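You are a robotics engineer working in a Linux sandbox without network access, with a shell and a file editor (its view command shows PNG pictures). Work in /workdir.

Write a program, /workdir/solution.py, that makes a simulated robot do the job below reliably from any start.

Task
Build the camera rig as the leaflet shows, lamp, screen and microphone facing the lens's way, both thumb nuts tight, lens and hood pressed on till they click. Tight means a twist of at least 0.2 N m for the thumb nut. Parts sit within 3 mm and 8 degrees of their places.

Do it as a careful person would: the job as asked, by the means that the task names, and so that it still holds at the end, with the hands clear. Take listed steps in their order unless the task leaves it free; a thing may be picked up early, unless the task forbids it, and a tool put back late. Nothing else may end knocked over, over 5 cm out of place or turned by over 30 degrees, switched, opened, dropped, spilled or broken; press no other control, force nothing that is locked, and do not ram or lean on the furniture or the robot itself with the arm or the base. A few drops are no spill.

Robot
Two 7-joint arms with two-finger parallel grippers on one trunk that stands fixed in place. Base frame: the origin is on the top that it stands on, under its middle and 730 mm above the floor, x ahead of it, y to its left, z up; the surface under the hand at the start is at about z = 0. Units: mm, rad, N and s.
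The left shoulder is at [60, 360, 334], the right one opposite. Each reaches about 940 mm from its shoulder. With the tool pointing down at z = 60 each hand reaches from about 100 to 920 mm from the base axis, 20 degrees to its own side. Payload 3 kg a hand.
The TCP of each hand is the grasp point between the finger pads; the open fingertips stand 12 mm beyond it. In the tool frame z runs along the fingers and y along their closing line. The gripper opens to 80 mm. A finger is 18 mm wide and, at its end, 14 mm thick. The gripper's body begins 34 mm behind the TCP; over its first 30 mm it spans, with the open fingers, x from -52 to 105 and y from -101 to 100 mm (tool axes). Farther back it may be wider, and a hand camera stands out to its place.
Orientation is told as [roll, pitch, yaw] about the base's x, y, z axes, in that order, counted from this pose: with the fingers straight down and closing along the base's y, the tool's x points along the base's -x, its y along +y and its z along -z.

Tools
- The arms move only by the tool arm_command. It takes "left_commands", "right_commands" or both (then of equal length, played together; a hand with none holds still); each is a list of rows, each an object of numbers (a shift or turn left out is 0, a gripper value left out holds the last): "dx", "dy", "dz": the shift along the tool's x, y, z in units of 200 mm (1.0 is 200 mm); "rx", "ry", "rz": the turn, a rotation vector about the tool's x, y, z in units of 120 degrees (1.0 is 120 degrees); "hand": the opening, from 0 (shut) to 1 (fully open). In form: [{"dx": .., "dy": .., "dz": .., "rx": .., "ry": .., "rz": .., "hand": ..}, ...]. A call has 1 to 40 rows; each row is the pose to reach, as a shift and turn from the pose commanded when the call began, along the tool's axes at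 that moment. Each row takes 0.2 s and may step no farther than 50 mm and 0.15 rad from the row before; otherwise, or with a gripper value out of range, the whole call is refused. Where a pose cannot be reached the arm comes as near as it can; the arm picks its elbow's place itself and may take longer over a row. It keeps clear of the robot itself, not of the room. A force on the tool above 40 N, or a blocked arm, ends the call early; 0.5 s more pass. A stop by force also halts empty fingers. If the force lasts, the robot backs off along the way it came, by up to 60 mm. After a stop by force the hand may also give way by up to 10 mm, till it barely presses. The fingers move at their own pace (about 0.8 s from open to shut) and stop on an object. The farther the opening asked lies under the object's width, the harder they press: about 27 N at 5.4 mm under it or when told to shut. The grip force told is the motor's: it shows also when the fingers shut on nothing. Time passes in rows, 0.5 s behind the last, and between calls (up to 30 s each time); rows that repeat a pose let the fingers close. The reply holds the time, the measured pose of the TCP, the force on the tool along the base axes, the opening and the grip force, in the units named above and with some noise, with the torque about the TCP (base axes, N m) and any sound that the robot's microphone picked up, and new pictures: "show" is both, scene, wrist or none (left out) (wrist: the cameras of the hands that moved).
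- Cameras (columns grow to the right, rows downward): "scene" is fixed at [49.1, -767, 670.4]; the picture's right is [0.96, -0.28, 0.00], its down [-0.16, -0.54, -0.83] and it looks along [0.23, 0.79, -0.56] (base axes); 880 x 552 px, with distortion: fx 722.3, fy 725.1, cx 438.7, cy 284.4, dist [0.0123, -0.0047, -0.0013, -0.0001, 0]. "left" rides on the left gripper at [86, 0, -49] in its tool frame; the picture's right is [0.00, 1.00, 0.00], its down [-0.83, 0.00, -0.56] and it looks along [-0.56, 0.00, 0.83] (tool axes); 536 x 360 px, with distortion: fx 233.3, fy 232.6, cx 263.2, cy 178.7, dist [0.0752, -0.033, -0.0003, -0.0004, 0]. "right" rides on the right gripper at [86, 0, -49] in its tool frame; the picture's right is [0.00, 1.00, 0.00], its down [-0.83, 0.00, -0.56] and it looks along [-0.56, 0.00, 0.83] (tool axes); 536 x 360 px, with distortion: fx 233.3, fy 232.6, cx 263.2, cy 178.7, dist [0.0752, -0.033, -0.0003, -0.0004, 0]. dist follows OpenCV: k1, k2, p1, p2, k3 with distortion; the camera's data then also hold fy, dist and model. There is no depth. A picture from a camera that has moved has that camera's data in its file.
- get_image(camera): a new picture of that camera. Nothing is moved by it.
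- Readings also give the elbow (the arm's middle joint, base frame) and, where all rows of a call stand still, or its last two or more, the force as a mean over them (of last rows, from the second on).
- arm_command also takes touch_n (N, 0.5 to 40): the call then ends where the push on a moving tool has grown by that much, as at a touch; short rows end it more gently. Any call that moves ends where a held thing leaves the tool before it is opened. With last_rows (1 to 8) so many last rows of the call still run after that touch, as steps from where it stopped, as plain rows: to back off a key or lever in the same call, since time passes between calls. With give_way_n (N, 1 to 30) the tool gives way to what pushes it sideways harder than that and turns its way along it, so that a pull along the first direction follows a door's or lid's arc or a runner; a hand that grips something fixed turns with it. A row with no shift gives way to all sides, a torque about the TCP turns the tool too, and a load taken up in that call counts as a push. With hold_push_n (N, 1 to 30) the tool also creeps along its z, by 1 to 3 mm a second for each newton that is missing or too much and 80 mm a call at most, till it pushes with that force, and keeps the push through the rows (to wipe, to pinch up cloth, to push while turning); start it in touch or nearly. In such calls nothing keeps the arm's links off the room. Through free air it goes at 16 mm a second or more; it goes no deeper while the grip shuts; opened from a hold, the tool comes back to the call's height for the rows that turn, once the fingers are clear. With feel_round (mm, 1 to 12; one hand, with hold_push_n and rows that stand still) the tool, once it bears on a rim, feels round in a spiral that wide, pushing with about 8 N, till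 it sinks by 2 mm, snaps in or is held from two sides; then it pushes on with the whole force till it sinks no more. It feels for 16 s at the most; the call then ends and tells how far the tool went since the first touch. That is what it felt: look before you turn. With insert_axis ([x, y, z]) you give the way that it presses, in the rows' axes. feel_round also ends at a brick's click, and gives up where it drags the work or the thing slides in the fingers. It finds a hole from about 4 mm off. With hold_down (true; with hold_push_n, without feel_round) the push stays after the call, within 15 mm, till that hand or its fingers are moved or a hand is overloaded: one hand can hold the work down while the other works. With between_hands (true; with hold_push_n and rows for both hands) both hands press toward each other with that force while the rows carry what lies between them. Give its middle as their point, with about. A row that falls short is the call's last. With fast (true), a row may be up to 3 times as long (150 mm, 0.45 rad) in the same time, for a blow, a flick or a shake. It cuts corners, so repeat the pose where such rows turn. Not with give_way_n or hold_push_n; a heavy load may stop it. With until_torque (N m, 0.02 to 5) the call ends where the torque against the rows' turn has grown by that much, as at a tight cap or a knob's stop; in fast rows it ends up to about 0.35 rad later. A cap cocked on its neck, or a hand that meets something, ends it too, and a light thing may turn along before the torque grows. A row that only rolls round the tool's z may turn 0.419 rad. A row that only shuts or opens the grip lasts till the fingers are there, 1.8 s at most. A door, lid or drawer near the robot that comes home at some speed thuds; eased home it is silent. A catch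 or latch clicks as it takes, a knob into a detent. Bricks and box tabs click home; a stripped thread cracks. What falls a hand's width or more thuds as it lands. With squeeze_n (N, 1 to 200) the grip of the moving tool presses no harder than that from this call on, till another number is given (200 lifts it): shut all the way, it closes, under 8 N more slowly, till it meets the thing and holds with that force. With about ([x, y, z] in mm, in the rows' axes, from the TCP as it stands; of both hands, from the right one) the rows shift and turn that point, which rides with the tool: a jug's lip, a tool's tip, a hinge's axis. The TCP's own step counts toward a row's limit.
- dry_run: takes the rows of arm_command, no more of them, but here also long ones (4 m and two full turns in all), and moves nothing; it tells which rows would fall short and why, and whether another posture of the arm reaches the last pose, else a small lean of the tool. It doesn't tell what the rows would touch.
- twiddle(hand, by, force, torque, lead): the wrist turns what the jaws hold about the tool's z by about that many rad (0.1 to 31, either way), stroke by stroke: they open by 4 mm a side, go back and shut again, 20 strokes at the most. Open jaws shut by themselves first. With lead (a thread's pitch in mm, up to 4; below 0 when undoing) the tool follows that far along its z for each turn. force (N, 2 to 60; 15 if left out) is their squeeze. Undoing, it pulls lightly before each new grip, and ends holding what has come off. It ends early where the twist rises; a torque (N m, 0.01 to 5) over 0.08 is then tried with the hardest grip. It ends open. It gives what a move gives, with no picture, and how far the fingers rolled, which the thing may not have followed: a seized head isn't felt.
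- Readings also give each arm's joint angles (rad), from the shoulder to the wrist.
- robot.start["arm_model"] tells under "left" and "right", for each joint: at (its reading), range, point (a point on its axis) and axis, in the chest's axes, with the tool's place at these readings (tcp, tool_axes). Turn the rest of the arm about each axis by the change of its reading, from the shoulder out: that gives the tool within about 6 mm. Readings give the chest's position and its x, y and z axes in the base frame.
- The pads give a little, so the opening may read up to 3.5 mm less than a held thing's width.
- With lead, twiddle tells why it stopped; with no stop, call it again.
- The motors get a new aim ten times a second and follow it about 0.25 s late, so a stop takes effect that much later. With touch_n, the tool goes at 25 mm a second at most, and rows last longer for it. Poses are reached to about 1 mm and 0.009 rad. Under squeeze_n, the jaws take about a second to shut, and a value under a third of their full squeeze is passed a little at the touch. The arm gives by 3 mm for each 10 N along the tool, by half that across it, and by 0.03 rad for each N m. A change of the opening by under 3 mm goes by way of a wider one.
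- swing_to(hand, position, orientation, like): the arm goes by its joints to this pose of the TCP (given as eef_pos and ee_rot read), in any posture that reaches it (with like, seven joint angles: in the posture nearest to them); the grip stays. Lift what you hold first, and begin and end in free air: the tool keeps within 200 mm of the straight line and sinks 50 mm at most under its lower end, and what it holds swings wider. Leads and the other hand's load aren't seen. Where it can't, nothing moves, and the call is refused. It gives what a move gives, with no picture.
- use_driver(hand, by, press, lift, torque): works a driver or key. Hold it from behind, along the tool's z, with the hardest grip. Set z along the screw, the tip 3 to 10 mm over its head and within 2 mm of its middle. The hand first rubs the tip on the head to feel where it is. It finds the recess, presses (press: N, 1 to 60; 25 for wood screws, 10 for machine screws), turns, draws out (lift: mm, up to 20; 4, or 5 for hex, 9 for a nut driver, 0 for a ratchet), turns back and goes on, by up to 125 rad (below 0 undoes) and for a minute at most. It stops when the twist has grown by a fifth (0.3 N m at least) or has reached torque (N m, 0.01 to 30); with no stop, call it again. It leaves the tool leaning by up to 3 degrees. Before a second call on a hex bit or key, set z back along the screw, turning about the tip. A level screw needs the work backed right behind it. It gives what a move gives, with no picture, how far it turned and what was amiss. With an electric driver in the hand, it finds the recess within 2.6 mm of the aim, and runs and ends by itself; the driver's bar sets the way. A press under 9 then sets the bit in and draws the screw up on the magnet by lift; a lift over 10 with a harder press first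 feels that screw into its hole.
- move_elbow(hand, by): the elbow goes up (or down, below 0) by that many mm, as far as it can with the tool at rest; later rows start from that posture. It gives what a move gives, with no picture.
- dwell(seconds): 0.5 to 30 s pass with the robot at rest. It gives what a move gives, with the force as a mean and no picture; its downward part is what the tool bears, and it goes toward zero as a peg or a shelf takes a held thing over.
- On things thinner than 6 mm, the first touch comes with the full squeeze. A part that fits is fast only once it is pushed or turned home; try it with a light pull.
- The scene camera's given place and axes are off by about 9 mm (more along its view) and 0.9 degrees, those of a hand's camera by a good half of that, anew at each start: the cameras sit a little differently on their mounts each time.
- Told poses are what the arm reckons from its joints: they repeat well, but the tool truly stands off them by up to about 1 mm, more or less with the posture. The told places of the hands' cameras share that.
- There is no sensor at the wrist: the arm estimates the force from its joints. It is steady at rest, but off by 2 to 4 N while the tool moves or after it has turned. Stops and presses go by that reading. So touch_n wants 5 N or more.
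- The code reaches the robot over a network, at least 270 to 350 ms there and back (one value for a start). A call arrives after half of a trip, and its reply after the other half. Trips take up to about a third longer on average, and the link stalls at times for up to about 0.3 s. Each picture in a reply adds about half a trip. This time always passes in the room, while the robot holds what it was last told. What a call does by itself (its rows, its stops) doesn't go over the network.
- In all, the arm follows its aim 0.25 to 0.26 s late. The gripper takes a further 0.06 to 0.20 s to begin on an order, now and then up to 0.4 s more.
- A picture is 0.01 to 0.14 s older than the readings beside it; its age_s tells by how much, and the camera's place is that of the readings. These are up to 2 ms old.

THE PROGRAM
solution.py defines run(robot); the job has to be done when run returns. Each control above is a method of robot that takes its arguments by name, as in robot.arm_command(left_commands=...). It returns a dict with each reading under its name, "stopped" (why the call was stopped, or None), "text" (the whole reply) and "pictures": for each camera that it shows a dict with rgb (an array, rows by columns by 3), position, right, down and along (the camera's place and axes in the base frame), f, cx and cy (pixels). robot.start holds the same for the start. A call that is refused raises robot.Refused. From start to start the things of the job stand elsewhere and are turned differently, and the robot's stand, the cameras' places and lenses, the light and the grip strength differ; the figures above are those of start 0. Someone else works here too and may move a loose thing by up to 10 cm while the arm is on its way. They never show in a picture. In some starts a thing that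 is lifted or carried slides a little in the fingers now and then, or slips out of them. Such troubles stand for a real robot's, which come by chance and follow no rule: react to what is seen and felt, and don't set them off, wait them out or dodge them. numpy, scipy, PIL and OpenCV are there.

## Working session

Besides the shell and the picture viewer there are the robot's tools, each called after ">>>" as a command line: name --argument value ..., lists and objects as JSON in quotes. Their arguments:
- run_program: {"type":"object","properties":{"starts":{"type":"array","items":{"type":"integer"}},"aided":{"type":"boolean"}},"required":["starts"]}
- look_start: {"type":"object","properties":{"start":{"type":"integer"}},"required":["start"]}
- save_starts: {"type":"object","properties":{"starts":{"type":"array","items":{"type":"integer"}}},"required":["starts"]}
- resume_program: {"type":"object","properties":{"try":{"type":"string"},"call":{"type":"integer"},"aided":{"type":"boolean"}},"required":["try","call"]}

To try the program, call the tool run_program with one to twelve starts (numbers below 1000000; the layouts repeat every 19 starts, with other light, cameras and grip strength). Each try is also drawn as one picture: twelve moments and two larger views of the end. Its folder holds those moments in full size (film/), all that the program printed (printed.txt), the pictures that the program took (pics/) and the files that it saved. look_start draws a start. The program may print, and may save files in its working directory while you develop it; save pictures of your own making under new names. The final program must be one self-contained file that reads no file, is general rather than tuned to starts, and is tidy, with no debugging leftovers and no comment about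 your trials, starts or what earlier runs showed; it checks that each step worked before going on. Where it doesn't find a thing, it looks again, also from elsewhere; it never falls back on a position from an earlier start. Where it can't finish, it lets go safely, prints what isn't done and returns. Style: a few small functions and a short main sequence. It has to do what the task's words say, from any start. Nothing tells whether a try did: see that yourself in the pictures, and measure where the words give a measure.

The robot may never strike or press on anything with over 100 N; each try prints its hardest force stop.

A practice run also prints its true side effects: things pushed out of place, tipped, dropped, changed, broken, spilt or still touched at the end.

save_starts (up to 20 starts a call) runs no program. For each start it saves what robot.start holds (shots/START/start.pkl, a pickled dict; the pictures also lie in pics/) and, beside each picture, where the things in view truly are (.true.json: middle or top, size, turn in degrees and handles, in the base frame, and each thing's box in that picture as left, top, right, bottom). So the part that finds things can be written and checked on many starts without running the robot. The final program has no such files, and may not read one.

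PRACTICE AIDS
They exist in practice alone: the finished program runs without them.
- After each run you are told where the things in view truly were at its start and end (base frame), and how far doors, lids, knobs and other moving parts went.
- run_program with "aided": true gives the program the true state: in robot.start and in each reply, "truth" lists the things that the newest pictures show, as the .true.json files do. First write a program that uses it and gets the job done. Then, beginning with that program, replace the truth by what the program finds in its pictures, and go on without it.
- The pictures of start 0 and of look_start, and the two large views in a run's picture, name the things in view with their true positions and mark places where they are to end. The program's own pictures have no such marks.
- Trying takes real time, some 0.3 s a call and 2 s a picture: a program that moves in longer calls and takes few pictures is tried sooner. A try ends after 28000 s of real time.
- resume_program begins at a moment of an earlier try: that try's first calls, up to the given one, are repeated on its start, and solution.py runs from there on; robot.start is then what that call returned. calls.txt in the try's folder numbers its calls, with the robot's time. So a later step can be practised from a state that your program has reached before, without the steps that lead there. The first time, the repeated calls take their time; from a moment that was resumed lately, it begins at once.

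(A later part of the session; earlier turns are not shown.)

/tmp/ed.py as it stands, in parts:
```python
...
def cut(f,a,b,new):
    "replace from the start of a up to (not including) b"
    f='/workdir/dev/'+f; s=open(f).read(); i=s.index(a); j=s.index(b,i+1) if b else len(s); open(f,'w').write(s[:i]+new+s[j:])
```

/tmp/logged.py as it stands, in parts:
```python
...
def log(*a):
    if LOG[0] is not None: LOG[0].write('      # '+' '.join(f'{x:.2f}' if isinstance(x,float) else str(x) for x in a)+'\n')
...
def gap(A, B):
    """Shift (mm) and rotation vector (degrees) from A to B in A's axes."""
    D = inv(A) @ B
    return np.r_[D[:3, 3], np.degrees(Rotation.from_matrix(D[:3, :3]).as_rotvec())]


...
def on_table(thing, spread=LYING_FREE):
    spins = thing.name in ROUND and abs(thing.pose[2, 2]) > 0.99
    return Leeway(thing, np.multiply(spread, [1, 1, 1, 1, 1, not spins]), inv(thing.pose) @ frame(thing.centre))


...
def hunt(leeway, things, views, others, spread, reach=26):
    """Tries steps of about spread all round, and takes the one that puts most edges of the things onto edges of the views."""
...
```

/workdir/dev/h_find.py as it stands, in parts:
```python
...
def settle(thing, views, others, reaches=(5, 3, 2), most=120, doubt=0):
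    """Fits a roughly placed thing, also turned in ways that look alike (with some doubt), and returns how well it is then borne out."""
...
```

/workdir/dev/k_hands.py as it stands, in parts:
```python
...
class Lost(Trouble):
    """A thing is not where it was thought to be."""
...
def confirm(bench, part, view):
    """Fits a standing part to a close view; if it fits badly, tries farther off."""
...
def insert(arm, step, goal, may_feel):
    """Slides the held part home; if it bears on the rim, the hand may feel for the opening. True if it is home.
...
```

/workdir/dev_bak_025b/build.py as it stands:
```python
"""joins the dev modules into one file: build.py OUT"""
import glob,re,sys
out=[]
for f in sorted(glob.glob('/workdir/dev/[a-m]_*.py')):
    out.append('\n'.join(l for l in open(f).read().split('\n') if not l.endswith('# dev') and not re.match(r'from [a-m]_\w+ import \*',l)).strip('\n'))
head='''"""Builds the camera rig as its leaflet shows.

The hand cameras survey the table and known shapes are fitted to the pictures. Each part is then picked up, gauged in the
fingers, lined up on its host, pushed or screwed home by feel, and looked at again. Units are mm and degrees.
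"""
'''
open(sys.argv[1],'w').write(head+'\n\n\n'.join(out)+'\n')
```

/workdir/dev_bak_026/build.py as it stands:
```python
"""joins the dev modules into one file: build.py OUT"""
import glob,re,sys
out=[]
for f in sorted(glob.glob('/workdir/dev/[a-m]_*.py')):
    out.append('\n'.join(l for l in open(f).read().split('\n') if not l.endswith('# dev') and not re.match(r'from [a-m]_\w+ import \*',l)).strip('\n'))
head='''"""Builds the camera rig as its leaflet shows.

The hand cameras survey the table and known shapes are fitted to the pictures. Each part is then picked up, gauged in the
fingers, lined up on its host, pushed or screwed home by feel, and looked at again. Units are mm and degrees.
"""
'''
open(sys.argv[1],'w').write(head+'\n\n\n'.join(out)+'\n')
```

```bash
cd /workdir; ls; wc -l dev/[a-m]_*.py; cat /tmp/b66.py; grep -n "def confirm" -A60 dev/*.py | head -120
```

```text
dev
dev_bak_023
dev_bak_025b
dev_bak_026
dev_bak_027
dev_bak_029
pics
runs
shots
solution.py
start0
v
    90 dev/a_geometry.py
   133 dev/b_shapes.py
   105 dev/c_arm.py
   225 dev/d_motion.py
   303 dev/e_vision.py
    94 dev/f_parts.py
    75 dev/g_survey.py
   197 dev/h_find.py
   184 dev/i_bench.py
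   293 dev/j_plan.py
   370 dev/k_hands.py
   233 dev/l_steps.py
   126 dev/m_main.py
  2428 total
import sys; sys.path.insert(0,'/workdir/dev')
from replay import *
import harness; harness.LOG[0]=sys.stdout
class B: pass
for run,n in (('029_start66',213),('026_start28',201)):
  for k in range(2):
    s=Shot(run,n); b=B(); b.things=s.things; confirm(b,s.named('battery')[0],s.view)
b=load(glob.glob('/workdir/runs/029_start45/ck_*_16.pkl')[0]); p=b.named('windscreen')[0]; step=steps_left(b)[0]; print([s.name for s in steps_left(b)])
op=holds(p); pl=places_for(b,p,step,op); pk=picks_of(b,p,op)
for S in (pk,pl): print([(s.arm.side[0],round(np.degrees(np.arcsin(s.hold.pose[2,0]))),round(float(s.cost),1),round(float(s.postures[0][3]),1)) for s in sorted(S,key=lambda s:s.cost)[:40:4]])
print([(s.arm.side[0],round(np.degrees(np.arcsin(s.hold.pose[2,0]))),round(float(s.cost),1),round(float(s.postures[0][3]),1)) for s in best_pair(pk,pl)])
dev/k_hands.py:80:def confirm(bench, part, view):
dev/k_hands.py-81-    """Fits a standing part to a close view; if it fits badly, tries farther off."""
dev/k_hands.py-82-    start = part.local
dev/k_hands.py-83-    tried = [(settle(part, [view], bench.things, (2,), 400, 0.1) - 0.03, part.local)]
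dev/k_hands.py-84-    for spread, reach in ((2.5, 16), (10, 50), (10, 50)):
dev/k_hands.py-85-        part.local = start
dev/k_hands.py-86-        hunt(on_table(part), [part], [view], bench.things, on_table(part, (1, 1, 0, 0, 0, 1.5)).spread * spread, reach)
dev/k_hands.py-87-        tried.append((settle(part, [view], bench.things, (4, 2, 2), 400, 0.1) - 0.1 * (spread > 5), part.local))
dev/k_hands.py-88-        if tried[1][0] > 0.75:
dev/k_hands.py-89-            break
dev/k_hands.py-90-    belief, part.local = max(tried, key=lambda t: t[0])
dev/k_hands.py-91-    log('close-up', part.name, [round(t[0].item(), 2) for t in tried], gap(start, part.local)[[0, 1, 5]])  # dev
dev/k_hands.py-92-    if belief < 0.55:
dev/k_hands.py-93-        part.local = start
dev/k_hands.py-94-        raise Lost(part)
dev/k_hands.py-95-
dev/k_hands.py-96-
dev/k_hands.py-97-def check_neighbours(bench, view):
dev/k_hands.py-98-    """Makes sure that the loose parts near the hand stand where they did."""
dev/k_hands.py-99-    for part in bench.things:
dev/k_hands.py-100-        if part.name in SHAPES and part not in bench.rig() and part.parent is None and np.linalg.norm(part.centre - view.tool[:3, 3]) < 220:
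dev/k_hands.py-101-            start = part.local
dev/k_hands.py-102-            support, part.local = fit([on_table(part, (3, 3, 0, 0, 0, 2))], [view], bench.things, (4, 2), 120, unseen=1)[0], start
dev/k_hands.py-103-            if support < 0.25:
dev/k_hands.py-104-                log('neighbour', part.name, support)  # dev
dev/k_hands.py-105-                raise Lost(part)
dev/k_hands.py-106-
dev/k_hands.py-107-
dev/k_hands.py-108-def pick(bench, part, stop):
dev/k_hands.py-109-    arm, before = stop.arm, part.pose
dev/k_hands.py-110-    log('===== pick', part.name, arm.side, f'w{stop.hold.width} tilt {np.degrees(np.arcsin(stop.hold.pose[2, 0])):.0f} cost {stop.cost:.1f}')  # dev
dev/k_hands.py-111-    arm.set_opening(stop.opening)
dev/k_hands.py-112-    enter(bench, stop, False)
dev/k_hands.py-113-    arm.reach(arm.way_back[0])
dev/k_hands.py-114-    view = bench.look(arm)
dev/k_hands.py-115-    confirm(bench, part, view)
dev/k_hands.py-116-    check_neighbours(bench, view)
dev/k_hands.py-117-    if np.abs(gap(before, part.pose)).max() > 6:
dev/k_hands.py-118-        arm.shunned.pop()
dev/k_hands.py-119-        raise Trouble(f'the {part.name} has moved')
dev/k_hands.py-120-    pose = part.pose @ inv(before) @ stop.pose
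dev/k_hands.py-121-    fallen, flat = has_fallen(part.name, part.pose), part.points()[:, 2].max() < THIN
dev/k_hands.py-122-    arm.reach(moved(pose, 0.6 * stop.empty[0]), moved(pose, 3 * fallen * Z), step=5, touch_n=9)
dev/k_hands.py-123-    if fallen:
dev/k_hands.py-124-        arm.move(moved(pose, -4 * flat * Z), step=1, touch_n=5)
dev/k_hands.py-125-    arm.set_opening(0)
dev/k_hands.py-126-    log('opening', arm.opening, stop.hold.width)  # dev
dev/k_hands.py-127-    hold = Hold(inv(part.pose) @ pose, arm.opening) if stop.askew and arm.opening > stop.hold.width + 1.5 else stop.hold
dev/k_hands.py-128-    if not -4.5 < arm.opening - hold.width < 2.5 or arm.opening < 0.3 * hold.width:
dev/k_hands.py-129-        arm.set_opening(stop.opening)
dev/k_hands.py-130-        raise Lost(part)
dev/k_hands.py-131-    if in_holder(part):
dev/k_hands.py-132-        bench.things.append(Thing('holder', Shape(HOLDERS[part.name]), part.pose))
dev/k_hands.py-133-    part.shape = SHAPES[part.name]
dev/k_hands.py-134-    take_hold(arm, part, hold, nudge(gap(arm.pose, pose) * [1, 0, 1, 0, 1, 0]) @ inv(hold.pose))
dev/k_hands.py-135-    leave(arm, stop.laden)
dev/k_hands.py-136-    check_grip(arm)
dev/k_hands.py-137-
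dev/k_hands.py-138-
dev/k_hands.py-139-def take_hold(arm, part, hold, grip):
dev/k_hands.py-140-    part.parent, part.local = arm, grip
```

```bash
cd /workdir; cat > /tmp/e1.py <<'EOF'
import sys; sys.path.insert(0,'/tmp')
from ed import *
cut('k_hands.py','def confirm(bench, part, view):','def check_neighbours','''def confirm(bench, part, view):
    """Fits a standing part to a close view; if it fits badly, tries farther off, but favours the place that was known."""
    start = part.local
    tried = [(settle(part, [view], bench.things, (2,), 400, 0.1), 0.09, part.local)]
    for spread, reach, favour in ((2.5, 16, 0), (10, 50, -0.1), (10, 50, -0.1)):
        part.local = start
        hunt(on_table(part), [part], [view], bench.things, on_table(part, (1, 1, 0, 0, 0, 1.5)).spread * spread, reach)
        belief = settle(part, [view], bench.things, (4, 2, 2), 400, 0.1)
        tried.append((belief, favour + 0.12 * (belief > 0.75), part.local))
        if tried[1][0] > 0.75:
            break
    belief, _, part.local = max(tried, key=lambda t: t[0] + t[1])
    log('close-up', part.name, [round(t[0].item(), 2) for t in tried], gap(start, part.local)[[0, 1, 5]])  # dev
    if belief < 0.55:
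        part.local = start
        raise Lost(part)


''')
EOF
cat /tmp/ed.py; python3 /tmp/e1.py; sed -n 78,100p dev/k_hands.py; head -7 /tmp/b66.py > /tmp/b66b.py; python3 /tmp/b66b.py
```

```text
def sub(f,a,b,n=1):
    f='/workdir/dev/'+f; s=open(f).read(); assert s.count(a)>=1,(f,a); open(f,'w').write(s.replace(a,b) if n==0 else s.replace(a,b,n))
def cut(f,a,b,new):
    "replace from the start of a up to (not including) b"
    f='/workdir/dev/'+f; s=open(f).read(); i=s.index(a); j=s.index(b,i+1) if b else len(s); open(f,'w').write(s[:i]+new+s[j:])


def confirm(bench, part, view):
    """Fits a standing part to a close view; if it fits badly, tries farther off, but favours the place that was known."""
    start = part.local
    tried = [(settle(part, [view], bench.things, (2,), 400, 0.1), 0.09, part.local)]
    for spread, reach, favour in ((2.5, 16, 0), (10, 50, -0.1), (10, 50, -0.1)):
        part.local = start
        hunt(on_table(part), [part], [view], bench.things, on_table(part, (1, 1, 0, 0, 0, 1.5)).spread * spread, reach)
        belief = settle(part, [view], bench.things, (4, 2, 2), 400, 0.1)
        tried.append((belief, favour + 0.12 * (belief > 0.75), part.local))
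        if tried[1][0] > 0.75:
            break
    belief, _, part.local = max(tried, key=lambda t: t[0] + t[1])
    log('close-up', part.name, [round(t[0].item(), 2) for t in tried], gap(start, part.local)[[0, 1, 5]])  # dev
    if belief < 0.55:
        part.local = start
        raise Lost(part)


def check_neighbours(bench, view):
    """Makes sure that the loose parts near the hand stand where they did."""
    for part in bench.things:
      # close-up battery [0.68, 0.64, 0.68, 0.69] [-0.4   0.57  0.45]
      # close-up battery [0.68, 0.63, 0.69, 0.69] [-0.4   0.57  0.45]
      # close-up battery [0.63, 0.65, 0.68, 0.68] [ 0.07 -0.01 -0.31]
      # close-up battery [0.63, 0.68, 0.68, 0.68] [ 0.07 -0.01 -0.31]
```

```bash
cd /workdir; python3 dev/build.py /workdir/solution.py log && python3 -c "import solution; print('ok')"; rm -rf dev_bak_030; mkdir dev_bak_030; cp dev/[a-m]_*.py dev_bak_030/; df -h /workdir | tail -1
```

```text
ok
/dev/vda        252G   14G   69G  17% /
```

>>> run_program --starts '[72,85,64,46]'

```text
start 72: the program ran to its end; ended at 1750 s after 726 calls; force stops 0; side effects: none; picture: runs/030_start72/film.png
truly, at the start (base frame, mm): rig baseplate middle [308.0, 253.0, 69.0], turned 97.0 degrees; release plate middle [433.0, 309.0, 11.0], turned -102.0 degrees; video camera middle [410.0, 448.0, 39.0], turned -114.0 degrees; camera battery middle [243.0, 539.0, 21.0], turned 63.0 degrees; memory card middle [513.0, 549.0, 21.0], turned -71.0 degrees; side grip middle [434.0, -10.0, 45.0], turned -139.0 degrees; side grip middle [184.0, 37.0, 45.0], turned -98.0 degrees; bridge bar middle [211.0, 408.0, 10.0], turned 0.0 degrees; video lamp middle [274.0, 89.0, 26.0], turned -49.0 degrees; amber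 filter middle [540.0, -38.0, 34.0], turned -78.0 degrees; shock mount middle [100.0, 193.0, 17.0], turned 128.0 degrees; microphone middle [620.0, -28.0, 18.0], turned 33.0 degrees; windscreen middle [462.0, -188.0, 20.0], turned 0.0 degrees; monitor middle [169.0, 498.0, 31.0], turned 144.0 degrees; power bank middle [298.0, 4.0, 20.0], turned -38.0 degrees; thumb nut middle [189.0, 329.0, 7.0], turned 37.0 degrees
truly, at the end (base frame, mm): rig baseplate middle [270.0, 139.0, 69.0], turned 161.0 degrees; release plate middle [278.0, 162.0, 25.0], turned -19.0 degrees; video camera middle [279.0, 165.0, 65.0], turned 161.0 degrees; camera battery middle [316.0, 149.0, 81.0], turned -19.0 degrees; memory card middle [240.0, 174.0, 87.0], turned -18.0 degrees; side grip middle [350.0, 138.0, 59.0], turned -156.0 degrees; side grip middle [206.0, 187.0, 59.0], turned -72.0 degrees; bridge bar middle [278.0, 163.0, 115.0], turned 161.0 degrees; video lamp middle [302.0, 158.0, 139.0], turned 162.0 degrees; amber filter middle [305.0, 167.0, 150.0], turned -18.0 degrees; shock mount middle [246.0, 173.0, 130.0], turned -18.0 degrees; microphone middle [247.0, 176.0, 152.0], turned 162.0 degrees; windscreen middle [256.0, 203.0, 160.0], turned -17.0 degrees; monitor middle [169.0, 498.0, 31.0], turned 144.0 degrees; power bank middle [301.0, 90.0, 34.0], turned -19.0 degrees; thumb nut middle [206.0, 187.0, 120.0], turned 172.0 degrees
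the camera is not where it was; trying again
the left arm does not get through; trying again
the left arm does not get through; trying again
Stopped, because there is no room for the monitor.
Not fitted: monitor.

start 85: the program ran to its end; ended at 410 s after 184 calls; force stops 0; side effects: none; picture: runs/030_start85/film.png
truly, at the start (base frame, mm): rig baseplate middle [399.0, -77.0, 69.0], turned -180.0 degrees; release plate middle [340.0, 294.0, 11.0], turned 120.0 degrees; video camera middle [461.0, 130.0, 39.0], turned -98.0 degrees; camera battery middle [673.0, 190.0, 21.0], turned -89.0 degrees; memory card middle [465.0, 252.0, 21.0], turned -62.0 degrees; side grip middle [387.0, -370.0, 45.0], turned -106.0 degrees; side grip middle [381.0, -279.0, 45.0], turned 115.0 degrees; bridge bar middle [259.0, -60.0, 10.0], turned 89.0 degrees; video lamp middle [119.0, -116.0, 26.0], turned -129.0 degrees; amber filter middle [579.0, -329.0, 34.0], turned -116.0 degrees; shock mount middle [364.0, 151.0, 17.0], turned -104.0 degrees; microphone middle [201.0, -232.0, 18.0], turned 130.0 degrees; windscreen middle [334.0, -212.0, 20.0], turned 77.0 degrees; monitor middle [154.0, 22.0, 31.0], turned -13.0 degrees; power bank middle [251.0, -395.0, 20.0], turned 12.0 degrees; thumb nut middle [398.0, -203.0, 7.0], turned 36.0 degrees
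truly, at the end (base frame, mm): rig baseplate middle [399.0, -77.0, 69.0], turned -180.0 degrees; release plate middle [399.0, -52.0, 25.0], turned 0.0 degrees; video camera middle [399.0, -48.0, 65.0], turned 180.0 degrees; camera battery middle [673.0, 190.0, 21.0], turned -89.0 degrees; memory card middle [359.0, -51.0, 87.0], turned -180.0 degrees; side grip middle [387.0, -370.0, 45.0], turned -106.0 degrees; side grip middle [381.0, -279.0, 45.0], turned 115.0 degrees; bridge bar middle [259.0, -60.0, 10.0], turned 89.0 degrees; video lamp middle [119.0, -116.0, 26.0], turned -129.0 degrees; amber filter middle [579.0, -329.0, 34.0], turned -116.0 degrees; shock mount middle [364.0, 151.0, 17.0], turned -104.0 degrees; microphone middle [201.0, -232.0, 18.0], turned 130.0 degrees; windscreen middle [334.0, -212.0, 20.0], turned 77.0 degrees; monitor middle [154.0, 22.0, 31.0], turned -13.0 degrees; power bank middle [444.0, -113.0, 34.0], turned 0.0 degrees; thumb nut middle [398.0, -203.0, 7.0], turned 36.0 degrees
the left arm finds no way to its side; trying again
the battery has moved; trying again
Stopped, because no hand gets at the battery.
Not fitted: battery, side grip, side grip, bridge bar, thumb nut, thumb nut, lens, hood, shock mount, lamp, microphone, filter, windscreen, monitor.

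start 64: the program ran to its end; ended at 1328 s after 571 calls; force stops 0; side effects: none; picture: runs/030_start64/film.png
truly, at the start (base frame, mm): rig baseplate middle [409.0, -62.0, 69.0], turned -18.0 degrees; release plate middle [191.0, 43.0, 11.0], turned 87.0 degrees; video camera middle [476.0, 151.0, 39.0], turned -106.0 degrees; camera battery middle [573.0, 305.0, 21.0], turned -70.0 degrees; side grip middle [473.0, -190.0, 45.0], turned -75.0 degrees; side grip middle [325.0, -339.0, 45.0], turned 86.0 degrees; bridge bar middle [260.0, -50.0, 10.0], turned -90.0 degrees; video lamp middle [416.0, -222.0, 26.0], turned 106.0 degrees; amber filter middle [477.0, -373.0, 34.0], turned -101.0 degrees; shock mount middle [488.0, -306.0, 17.0], turned 144.0 degrees; microphone middle [330.0, -226.0, 18.0], turned 139.0 degrees; windscreen middle [257.0, -245.0, 20.0], turned 171.0 degrees; monitor middle [188.0, 240.0, 31.0], turned -143.0 degrees; power bank middle [404.0, -363.0, 20.0], turned -63.0 degrees; thumb nut middle [209.0, -343.0, 7.0], turned -57.0 degrees; camera lens middle [207.0, 147.0, 26.0], turned -123.0 degrees
truly, at the end (base frame, mm): rig baseplate middle [408.0, -61.0, 69.0], turned -19.0 degrees; release plate middle [400.0, -85.0, 25.0], turned 161.0 degrees; video camera middle [399.0, -88.0, 65.0], turned -19.0 degrees; camera battery middle [362.0, -71.0, 81.0], turned 161.0 degrees; side grip middle [328.0, -60.0, 59.0], turned -49.0 degrees; side grip middle [472.0, -110.0, 59.0], turned -7.0 degrees; bridge bar middle [400.0, -84.0, 115.0], turned -19.0 degrees; video lamp middle [376.0, -79.0, 139.0], turned -19.0 degrees; amber filter middle [373.0, -88.0, 150.0], turned 161.0 degrees; shock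 mount middle [432.0, -95.0, 130.0], turned 161.0 degrees; microphone middle [432.0, -98.0, 152.0], turned -19.0 degrees; windscreen middle [422.0, -125.0, 160.0], turned 161.0 degrees; monitor middle [473.0, -43.0, 156.0], turned 161.0 degrees; power bank middle [378.0, -13.0, 34.0], turned 161.0 degrees; thumb nut middle [472.0, -110.0, 120.0], turned -139.0 degrees; thumb nut middle [328.0, -60.0, 120.0], turned 170.0 degrees

start 46: the program ran to its end; ended at 1508 s after 640 calls; force stops 0; side effects: none; picture: runs/030_start46/film.png
truly, at the start (base frame, mm): rig baseplate middle [381.0, 6.0, 69.0], turned -82.0 degrees; release plate middle [296.0, 178.0, 11.0], turned -43.0 degrees; video camera middle [430.0, 219.0, 39.0], turned -97.0 degrees; camera battery middle [191.0, 133.0, 21.0], turned 18.0 degrees; memory card middle [442.0, 331.0, 21.0], turned -60.0 degrees; side grip middle [347.0, -144.0, 45.0], turned -47.0 degrees; side grip middle [294.0, -265.0, 45.0], turned 70.0 degrees; bridge bar middle [153.0, -100.0, 10.0], turned -20.0 degrees; video lamp middle [200.0, 57.0, 26.0], turned -71.0 degrees; amber filter middle [497.0, -285.0, 34.0], turned -91.0 degrees; shock mount middle [147.0, 33.0, 17.0], turned -80.0 degrees; microphone middle [334.0, -323.0, 18.0], turned -95.0 degrees; windscreen middle [424.0, -251.0, 20.0], turned -52.0 degrees; monitor middle [180.0, 234.0, 31.0], turned -28.0 degrees; power bank middle [563.0, -310.0, 20.0], turned -141.0 degrees; thumb nut middle [192.0, -187.0, 7.0], turned 22.0 degrees
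truly, at the end (base frame, mm): rig baseplate middle [381.0, 7.0, 69.0], turned -82.0 degrees; video camera middle [353.0, 3.0, 65.0], turned -82.0 degrees; camera battery middle [351.0, 42.0, 81.0], turned 98.0 degrees; side grip middle [346.0, 78.0, 59.0], turned -174.0 degrees; side grip middle [366.0, -72.0, 59.0], turned 18.0 degrees; bridge bar middle [356.0, 3.0, 115.0], turned -82.0 degrees; video lamp middle [350.0, 27.0, 139.0], turned -83.0 degrees; amber filter middle [340.0, 25.0, 150.0], turned 97.0 degrees; shock mount middle [361.0, -31.0, 130.0], turned -82.0 degrees; microphone middle [358.0, -32.0, 152.0], turned -82.0 degrees; windscreen middle [329.0, -36.0, 160.0], turned 98.0 degrees; monitor middle [426.0, -42.0, 156.0], turned 98.0 degrees; power bank middle [410.0, 56.0, 34.0], turned 98.0 degrees; thumb nut middle [345.0, 78.0, 120.0], turned 55.0 degrees; thumb nut middle [366.0, -72.0, 120.0], turned -32.0 degrees; camera lens middle [307.0, -4.0, 59.0], turned 98.0 degrees
the side grip does not go on; trying again
```

```bash
cd /workdir; for n in 72 85; do echo "--- $n"; grep -E "=====|#####|!!!!!" runs/030_start$n/calls.log | cut -c1-150 | tail -42; done; ls runs/030_start85 runs/030_start72 | head -70
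```

```text
--- 72
      # ##### shut in ['thumb nut']
      # ##### set aside thumb nut 0
      # ##### tow route ['lens', 'lamp']
      # ##### set aside lens 0
      # ===== pick lens left w48 tilt 48 cost 1.5
      # ##### set aside lamp 0
      # ===== pick lamp left w22 tilt 36 cost 0.7
      # ===== tow right [307.48 253.09] 97.44 [269.46 140.48] 161.79
      # ===== pick thumb nut right w27 tilt 48 cost 2.4
      # ===== pick release plate left w32 tilt 36 cost 1.3
      # !!!!! the camera is not where it was
      # ##### set aside release plate 17
      # ===== pick release plate left w10 tilt 36 cost 1.2
      # ===== pick release plate left w32 tilt 36 cost 0.7
      # ===== pick power bank right w32 tilt 12 cost 0.5
      # ===== pick camera left w53 tilt 12 cost 0.6
      # ===== pick memory card left w2.2 tilt -36 cost 1.8
      # ===== pick battery left w30 tilt 36 cost 1.8
      # ===== pick side grip left w27.8 tilt 24 cost 0.3
      # ===== pick side grip right w27.8 tilt -0 cost 0.8
      # ##### set aside bridge bar 129
      # ===== pick bridge bar left w36 tilt 36 cost 2.3
      # ===== pick bridge bar left w36 tilt 36 cost 2.1
      # ===== pick thumb nut right w27 tilt -0 cost 1.1
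      # ===== pick thumb nut right w27 tilt -0 cost 1.3
      # ===== pick lens left w48 tilt -12 cost 0.7
      # ===== pick hood left w53.6 tilt -12 cost 0.7
      # ##### askew shock mount
      # ===== pick shock mount right w20 tilt 24 cost 1.9
      # ===== pick shock mount right w24 tilt 36 cost 1.0
      # ===== pick lamp left w56 tilt 60 cost 0.9
      # ===== pick microphone right w17 tilt 11 cost 1.5
      # !!!!! the left arm does not get through
      # !!!!! the left arm does not get through
      # ===== pick microphone left w19 tilt 48 cost 0.9
      # ===== pick filter right w3 tilt -0 cost 0.4
      # ===== pick windscreen left w29.2 tilt 12 cost 0.7
      # ##### set aside monitor 27
--- 85
      # ##### shut in []
      # ===== pick release plate right w32 tilt 36 cost 0.9
      # ##### set aside power bank 15
      # ===== pick power bank right w60 tilt -12 cost 2.1
      # ===== pick power bank right w32 tilt 12 cost 0.5
      # ===== pick camera right w53 tilt 12 cost 0.7
      # ===== pick memory card right w2.2 tilt 12 cost 0.4
      # !!!!! the left arm finds no way to its side
      # ##### askew battery
      # ===== pick battery left w18 tilt -0 cost 1.3
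      # !!!!! the battery has moved
runs/030_start72:
calls.log
calls.txt
ck_0049_explored.pkl
ck_0129_0.pkl
ck_0180_hover.pkl
ck_0185_1.pkl
ck_0201_hover.pkl
ck_0207_2.pkl
ck_0223_hover.pkl
ck_0228_3.pkl
ck_0255_hover.pkl
ck_0261_4.pkl
ck_0275_hover.pkl
ck_0281_5.pkl
ck_0294_hover.pkl
ck_0302_6.pkl
ck_0318_hover.pkl
ck_0324_7.pkl
ck_0357_hover.pkl
ck_0363_8.pkl
ck_0382_hover.pkl
ck_0415_9.pkl
ck_0432_hover.pkl
ck_0465_10.pkl
ck_0484_hover.pkl
ck_0490_11.pkl
ck_0512_hover.pkl
ck_0517_12.pkl
ck_0555_hover.pkl
ck_0561_13.pkl
ck_0583_hover.pkl
ck_0589_14.pkl
ck_0647_hover.pkl
ck_0653_15.pkl
ck_0672_hover.pkl
ck_0678_16.pkl
ck_0698_hover.pkl
ck_0709_hover.pkl
ck_0720_hover.pkl
ck_0725_17.pkl
ck_0726_end.pkl
film
film.png
pics
printed.txt
solution.py
texts.log
views

runs/030_start85:
calls.log
calls.txt
ck_0049_0.pkl
ck_0049_explored.pkl
ck_0065_hover.pkl
ck_0070_1.pkl
ck_0109_hover.pkl
ck_0115_2.pkl
ck_0131_hover.pkl
ck_0136_3.pkl
ck_0171_hover.pkl
ck_0177_4.pkl
ck_0184_end.pkl
film
film.png
pics
printed.txt
solution.py
texts.log
```

View /workdir/runs/030_start72/film.png

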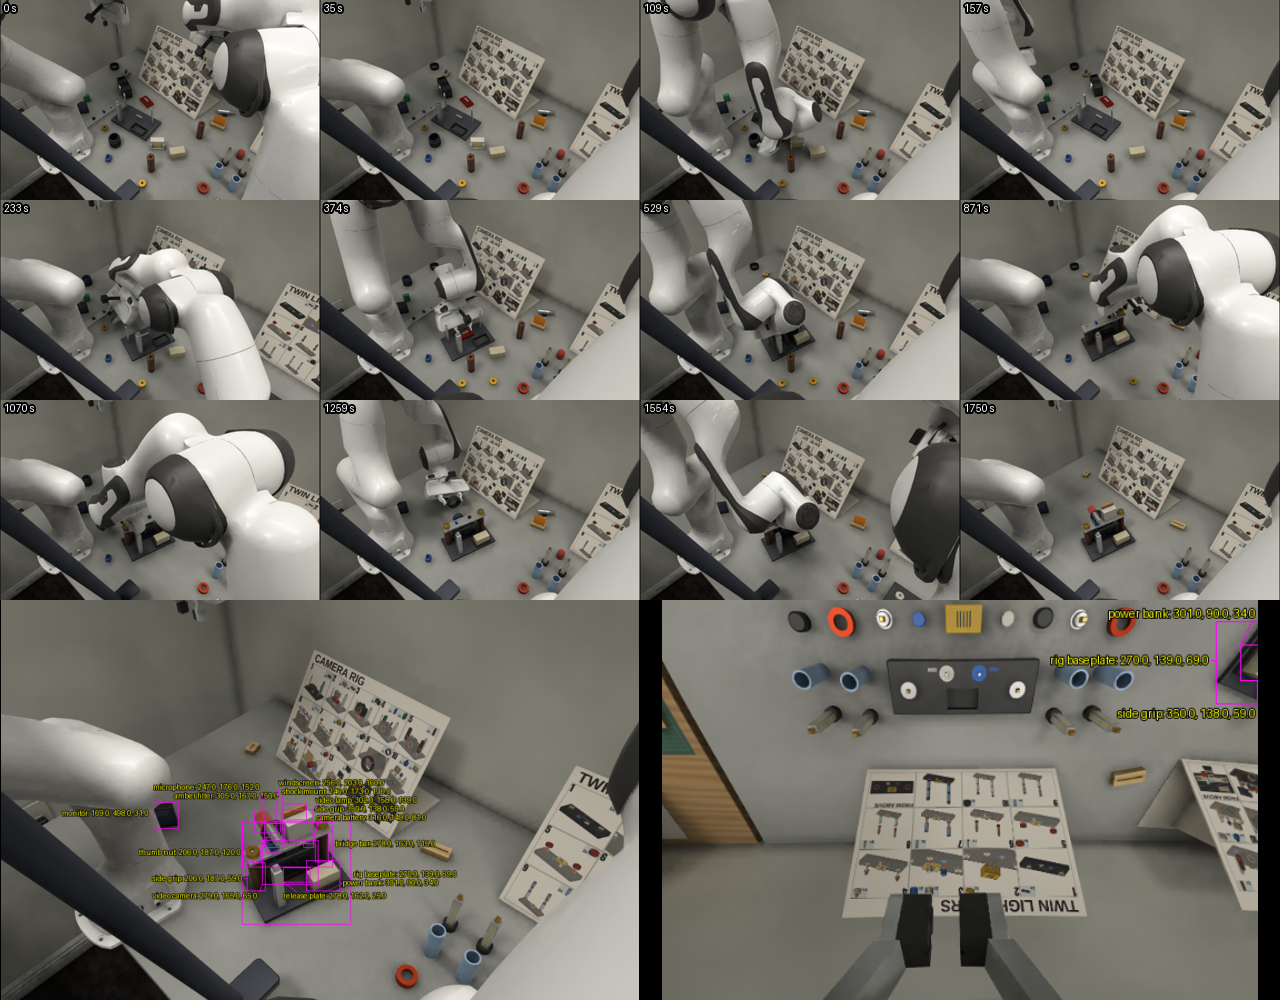

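View /workdir/runs/030_start85/film.png

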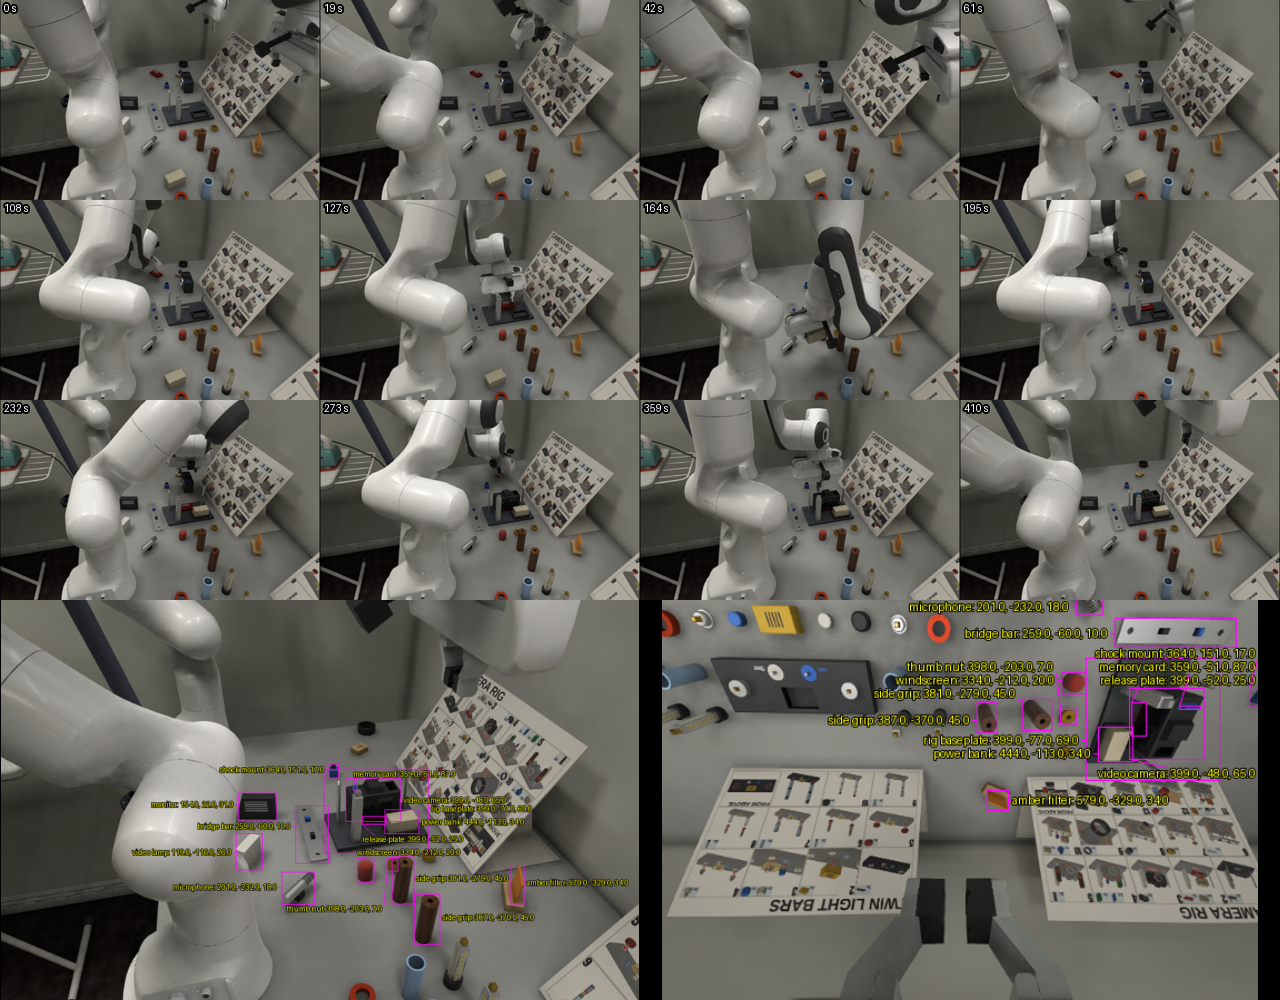

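```bash
cd /workdir; tail -22 runs/030_start85/calls.log | cut -c1-170; echo; grep -n "set aside monitor" -A45 runs/030_start72/calls.log | cut -c1-150 | tail -42; cat dev/l_steps.py
```

```text
      # push 15 [ 0.6  0.1 15.3  0.3 -0.2 -0.1]  
173 t384 arm_command {'right_commands': 5, 'touch_n': 8} -> [358.9 -51.1 107.7] F[0.9 0.6 1.8] M[ 0.1   0.02 -0.12] o1.1 g33.8  
      # push 3 [ 0.6  0.4  2.3  0.3 -0.2 -0.1]  
174 t387 arm_command {'right_commands': 12, 'touch_n': 12} -> [359.4 -50.8 106.6] F[-1.2 -0.4  1.6] M[-0.1  -0.17 -0.06] o1.1 g34.0 stopped in row 8 (right hand): the for
      # push -9 [ 1.   0.7  1.2  0.2 -0.1 -0.1] TOUCH 
175 t388 arm_command {'right_commands': 1} -> [359.4 -50.8 106.6] F[-0.7 -0.3  0.3] M[-0.11 -0.15 -0.08] o8.4 g0.0  
176 t390 arm_command {'right_commands': 4} -> [358.6 -39.3 161.3] F[-0.3 -1.8 -0.9] M[ 0.08 -0.04 -0.27] o8.4 g0.1  
177 get_image {'camera': 'right'}
      # rig [0.71 0.   0.87 0.75 0.42] base [-0.8  0.1  0.1 -0.  -0.   0. ] mount [ 0.  -0.1  0.2  0.  -0.  -0. ]
      # seated memory card 0.86 0.62 0.50 [ 0.5  0.1  0.  -0.   0.  -1.3]
      # rig [0.7  0.   0.87 0.74 0.65] base [ 0.   0.   0.2 -0.  -0.  -0. ] mount [-0.  -0.1  0.3  0.  -0.  -0. ]
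      # ##### askew battery
      # ===== pick battery left w18 tilt -0 cost 1.3
178 t394 arm_command {'left_commands': 1} -> [330.3 430.1 480. ] F[-1.1 -0.6 -0.4] M[ 0.21 -0.14 -0.11] o34.3 g0.1  
179 t397 swing_to {'hand': 'right', 'position': [330.0, -430.0, 480.0]} -> [ 330.  -429.8  480.4] F[-1.  -3.4 -2.9] M[ 0.2   0.   -0.17] o8.4 g0.1  
180 t400 swing_to {'hand': 'left', 'position': [661.92, 298.47, 76.72]} -> [661.8 298.4  76.8] F[-0.7 -0.3 -0.2] M[ 0.12  0.12 -0.02] o34.3 g0.1  
181 t402 arm_command {'left_commands': 4} -> [672.7 195.2  66.4] F[-1.  -0.2 -1.3] M[ 0.14 -0.02 -0.01] o34.3 g0.1  
182 get_image {'camera': 'left'}
      # close-up battery [0.59, 0.74, 0.68, 0.74] [-1.56 -1.34 -6.33]
      # !!!!! the battery has moved
183 t405 arm_command {'left_commands': 7} -> [661.6 298.1  76.3] F[ 1.6 -1.4  1. ] M[ 0.36  0.14 -0.01] o34.3 g0.1  
184 t410 swing_to {'hand': 'left', 'position': [330.0, 430.0, 480.0]} -> [329.4 429.8 479.3] F[ 0.1 -1.1 -0.4] M[ 0.29 -0.06 -0.03] o34.3 g0.0  

1024:      # ##### set aside monitor 27
1025-726 t1750 swing_to {'hand': 'left', 'position': [330.0, 430.0, 480.0]} -> [329.8 430.1 480.1] F[-0.5 -1.2 -4.3] M[ 0.34 -0.02  0.31] o36.8 g0.0  
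from k_hands import *
# ---------------------------------------------------------------- making room for a step


def clear_way(bench, part, step=None, depth=0):
    """Moves one thing that keeps the part from being picked up or put on, or else the part itself."""
    others, options = loose_parts(bench, part), holds(part)
    square = picks_of(bench, part, options, others)
    ends = [note_blockers(square or awkward_picks(bench, part, others), others)]
    if step and square:
        ends.append(note_blockers(places_for(bench, part, step, options, others), others))
        if not ends[1] or (in_holder(part) and not best_pair(*ends)):
            return tow_rig(bench, part)
    if depth > 2 or (not ends[0] and (np.linalg.norm(part.centre - bench.rig()[0].centre) > 220 or part.points()[:, 2].min() > 8)):
        raise Stuck(f'no hand gets at the {part.name}')
    if not ends[0]:
        return tow_rig(bench, part, lambda pose: is_free(imagined(bench, pose, part), part))
    stops = len(ends) > 1 and best_pair(*ends) or [cheapest(end) for end in ends]
    blockers = [thing for stop in stops for thing in stop.blockers]
    if not square and not blockers:
        log('##### askew', part.name)  # dev
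        pick(bench, part, stops[0])
        return put_away(bench, stops[0].arm)
    nearest = min(others, key=lambda thing: min(np.linalg.norm(thing.centre - stop.pose[:3, 3]) for stop in stops))
    set_aside(bench, min(blockers, key=lambda thing: -thing.centre[2], default=nearest), depth=depth + 1)


def move_to(bench, part, targets, depth=0):
    """Carries a part to the first of the targets (sets of poses on the table) that it can be carried to; a hemmed-in one to any free spot."""
    start = part.centre
    for _ in range(6):
        picks = picks_of(bench, part, holds(part))
        if picks:
            break
        clear_way(bench, part, depth=depth)
        if np.linalg.norm(part.centre - start) > 30:
            return
    else:
        raise Stuck(f'no hand gets at the {part.name}')
    options = list({stop.hold: None for stop in sorted(picks, key=lambda stop: stop.cost)})[:12]
    for poses in targets:
        pair = best_pair(picks, stops_at(bench, part, poses, options, 14, 24))
        if pair:
            pick(bench, part, pair[0])
            return put_down(bench, pair[0].arm, [pair[1].part_pose[None]])
    raise Stuck(f'there is no room for the {part.name}')


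def set_aside(bench, part, places=(), depth=0):
    """Moves a part to a free spot; with places, turned so that it can be carried from there to one of them."""
    def targets():
        options = list({stop.hold: None for stop in sorted(places, key=lambda stop: stop.cost)})[:6]
        for poses in free_spots(bench, part, rest_of(part)):
            onward = places and best_pair(stops_at(bench, part, poses, options, 14, 24), places)
            if onward or not places:
                yield onward[0].part_pose @ symmetries(part.name) if onward else poses

    log('##### set aside', part.name, len(places))  # dev
    move_to(bench, part, targets(), depth)


def turn_over(bench, part):
    """Brings a fallen part a quarter turn nearer to standing, or else to where that can be done."""
    rest = next_rest(part)
    options = fallen_holds(part.name, rest_of(part), rest)
    places = stops_at(bench, part, np.vstack(list(free_spots(bench, part, rest, 5))), options, 14, 24)
    pair = best_pair(picks_of(bench, part, options), places)
    log('##### turn over', part.name, rest_of(part), rest, len(options), len(places), bool(pair))  # dev
    if pair is None:
        return set_aside(bench, part, places)
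    pick(bench, part, pair[0])
    put_down(bench, pair[0].arm, [pair[1].part_pose[None]])


def stand_up(bench):
    """Stands all parts upright that have fallen over."""
    for _ in range(10):
        fallen = [part for part in loose_parts(bench) if has_fallen(part.name, part.pose)]
        if not fallen:
            return
        turn_over(bench, fallen[0])
    raise Stuck(f'the {fallen[0].name} does not get upright')


def arrange(bench, step):
    """Moves things till a part for the step can be carried to its seat in one go. Returns that part and where to pick it."""
    for _ in range(8):
        parts = [part for part in bench.named(step.name) if part.parent is None]
        options = holds(parts[0])
        places = {part: places_for(bench, part, step, options) for part in parts}
        picks = {part: picks_of(bench, part, options) for part in parts}
        pairs = {part: best_pair(picks[part], places[part]) for part in parts}
        part = min(parts, key=lambda part: sum(stop.cost for stop in pairs[part]) if pairs[part] else 1e3 - bool(picks[part]))
        if pairs[part]:
            return part, pairs[part][0]
        if picks[part] and places[part] and not in_holder(part):
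            set_aside(bench, part, places[part])
        else:
            clear_way(bench, part, step)
    raise Stuck(f'the way of the {step.name} stays blocked')


def imagined(bench, base_pose, but=None):
    """A copy of the bench to think with, the rig at another pose; one thing may be shared."""
    trial, twins = copy.copy(bench), {thing: thing if thing is but else copy.copy(thing) for thing in bench.things}
    trial.things = list(twins.values())
    for twin in trial.things:
        twin.parent = twins.get(twin.parent, twin.parent)
    trial.named('baseplate')[0].local = base_pose
    return trial


def built_in_thought(trial, steps):
    """Gives each step with the loose parts for it; then one of them counts as fitted."""
    for step in steps:
        parts = [part for part in trial.named(step.name) if part.parent is None]
        yield step, parts
        parts[0].parent, parts[0].local, parts[0].shape = trial.named(step.host)[0], step.seat, SHAPES[step.name]


def can_fit(trial, part, step, options):
    """Whether a part can be put on once the other loose ones are out of the way; one from a holder must get there in one go."""
    places = places_for(trial, part, step, options, loose_parts(trial))
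    return best_pair(picks_of(trial, part, options, loose_parts(trial)), places) if places and in_holder(part) else places


def has_room(trial):
    """Whether the next step, and those after it that need most room, can be done."""
    steps = steps_left(trial)
    return all(any(can_fit(trial, parts[0], step, holds(parts[0])[k::5]) for k in range(5))
               for step, parts in built_in_thought(trial, steps) if step is steps[0] or step.name in (*TIGHT_SPOTS, *HOLDERS))


def is_free(trial, part):
    """Whether a hand gets at a part once the other loose ones are out of the way."""
    return picks_of(trial, part, holds(part), loose_parts(trial)) or awkward_picks(trial, part, loose_parts(trial))


def rescue_parts(bench):
    """Sets aside the parts that no hand could get at once the rig has grown beside them."""
    base = bench.named('baseplate')[0]
    trial, shut_in = imagined(bench, base.pose), {}
    for _, parts in built_in_thought(trial, STEPS):
        for part in parts:
            if part.name not in HOLDERS and np.linalg.norm(part.centre - base.centre) < 220 and not picks_of(trial, part, holds(part), loose_parts(trial)):
                shut_in[bench.things[trial.things.index(part)]] = True
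    log('##### shut in', [part.name for part in shut_in])  # dev
    for part in shut_in:
        with contextlib.suppress(Stuck):
            set_aside(bench, part)


# ---------------------------------------------------------------- towing the rig, which is too heavy to carry

POST = np.array([55, 38, 0])


def trail(pose, bearing, length):
    """Poses of the baseplate as its post is drawn along a bearing and its far corner drags behind."""
    post, yaw, poses = apply(pose, POST), heading(pose), []
    for _ in range(0, length + 1, 5):
        poses.append(shift(*post[:2]) @ turn(Z, yaw) @ shift(*-POST))
        post = post + 5 * turn(Z, bearing)[:3, 0]
        yaw += np.degrees(5 / 160 * np.sin(np.radians(bearing - yaw) - np.arctan2(POST[1], POST[0])))
    return np.array(poses)


def tow_routes(bench):
    """Trails that keep the rig off the furniture and the robot, with the loose parts in their way; the easiest first."""
    base, loose, routes = bench.named('baseplate')[0], loose_parts(bench), []
    fixed = bench.obstacles(bench.arms[0], loose + bench.rig())
    body = np.vstack([carried(cover(thing.shape)[::3], inv(base.pose) @ thing.pose) for thing in bench.rig()] + [balls(span(-100, 100, 7), (-60, 60), 8, 1)])
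    body, front = body[body[:, 2] > 7], balls(span(-40, 40, 20), span(-170, -70, 20), (50, 110), 5)
    for aside, length in itertools.product(span(-120, 120, 15), (40, 70, 100, 130, 160, 190)):
        poses = trail(base.pose, heading(base.pose) + 35 + aside, length)
        rooms, swept = fixed.hand_room(poses[::2], body), cKDTree(apply(poses[::2], body[:, :3]).reshape(-1, 3))
        from_trunk = min(swept.query(arm.chain.points[0] * [1, 1, 0])[0] for arm in bench.arms)
        if (rooms > np.minimum(rooms[0] - 2, 6)).all() and from_trunk > 125:
            blockers = [part for part in loose if swept.query(part.points()[::5], distance_upper_bound=14)[0].min() < 14]
            effort = len(blockers) + length / 100 + (aside / 85) ** 2 + max(0, 190 - from_trunk) / 25
            routes.append((effort - fixed.hand_room(poses[-1:], front)[0] / 8, poses, blockers))
    return [route[1:] for route in sorted(routes, key=lambda route: route[0])]


def tow_stop(bench, poses):
    """The best stop at the post from which the arm can follow the whole trail."""
    base = bench.named('baseplate')[0]
    for stop in sorted(stops_at(bench, base, poses[:1], holds(base, TILTS[3:-3]), 14, 0, lifted=False), key=lambda stop: stop.cost):
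        arm, obstacles = stop.arm, bench.obstacles(stop.arm, bench.rig(), parked=True)
        q, ok = arm.chain.solve(poses @ stop.hold.pose, np.tile(stop.postures[0], (len(poses), 1)))
        if ok.all() and arm.chain.slack(q).min() > 0.15 and obstacles.arm_room(arm.chain, q, hand_balls(stop.opening)).min() > 0:
            return stop


def tow(bench, stop, poses):
    """Draws the rig along by its post, pulling up so that the table bears less of it."""
    arm, base = stop.arm, bench.named('baseplate')[0]
    log('===== tow', arm.side, poses[0, :2, 3], heading(poses[0]), poses[-1, :2, 3], heading(poses[-1]))  # dev
    arm.set_opening(stop.opening)
    enter(bench, stop, False)
    arm.reach(arm.way_back[0])
    gauge_rig(bench, [bench.look(arm)])
    way = base.pose @ inv(poses[0]) @ poses @ stop.hold.pose
    arm.reach(moved(way[0], 0.6 * stop.empty[0]), way[0], step=5, touch_n=9)
    arm.set_opening(0)
    arm.move(*moved(way, 6 * Z), step=5)
    arm.move(moved(arm.aim, (way[0, 2, 3] - arm.aim[2, 3]) * Z))
    end = arm.pose @ inv(stop.hold.pose)
    base.local = shift(*end[:2, 3]) @ turn(Z, heading(end))
    arm.set_opening(stop.opening + 10)
    leave(arm, stop.empty @ (way[0, :3, :3] @ arm.aim[:3, :3].T))
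    gauge_rig(bench, [bench.look(arm)] + look_round(bench, base.centre, 220), 12)


def tow_rig(bench, part, frees=None):
    """Clears a route and tows the rig to where it has room for the coming steps, or at least where it frees a part."""
    roomy = lambda pose: has_room(imagined(bench, pose))
    tests = [lambda pose: roomy(pose) and frees(pose), frees] if frees else [roomy]
    routes = [] if len(bench.kept_free) else [route for route in tow_routes(bench) if not (frees and part in route[1])]
    for suits, (poses, blockers) in itertools.product(tests, routes):
        stop = tow_stop(bench, poses)
        if stop and suits(poses[-1]):
            log('##### tow route', [blocker.name for blocker in blockers])  # dev
            bench.kept_free = poses
            try:
                for blocker in blockers:
                    set_aside(bench, blocker)
            except Stuck:
                continue
            finally:
                bench.kept_free = poses[:0]
            return tow(bench, stop, poses)
    raise Stuck(f'the rig leaves no room for the {part.name}')
```

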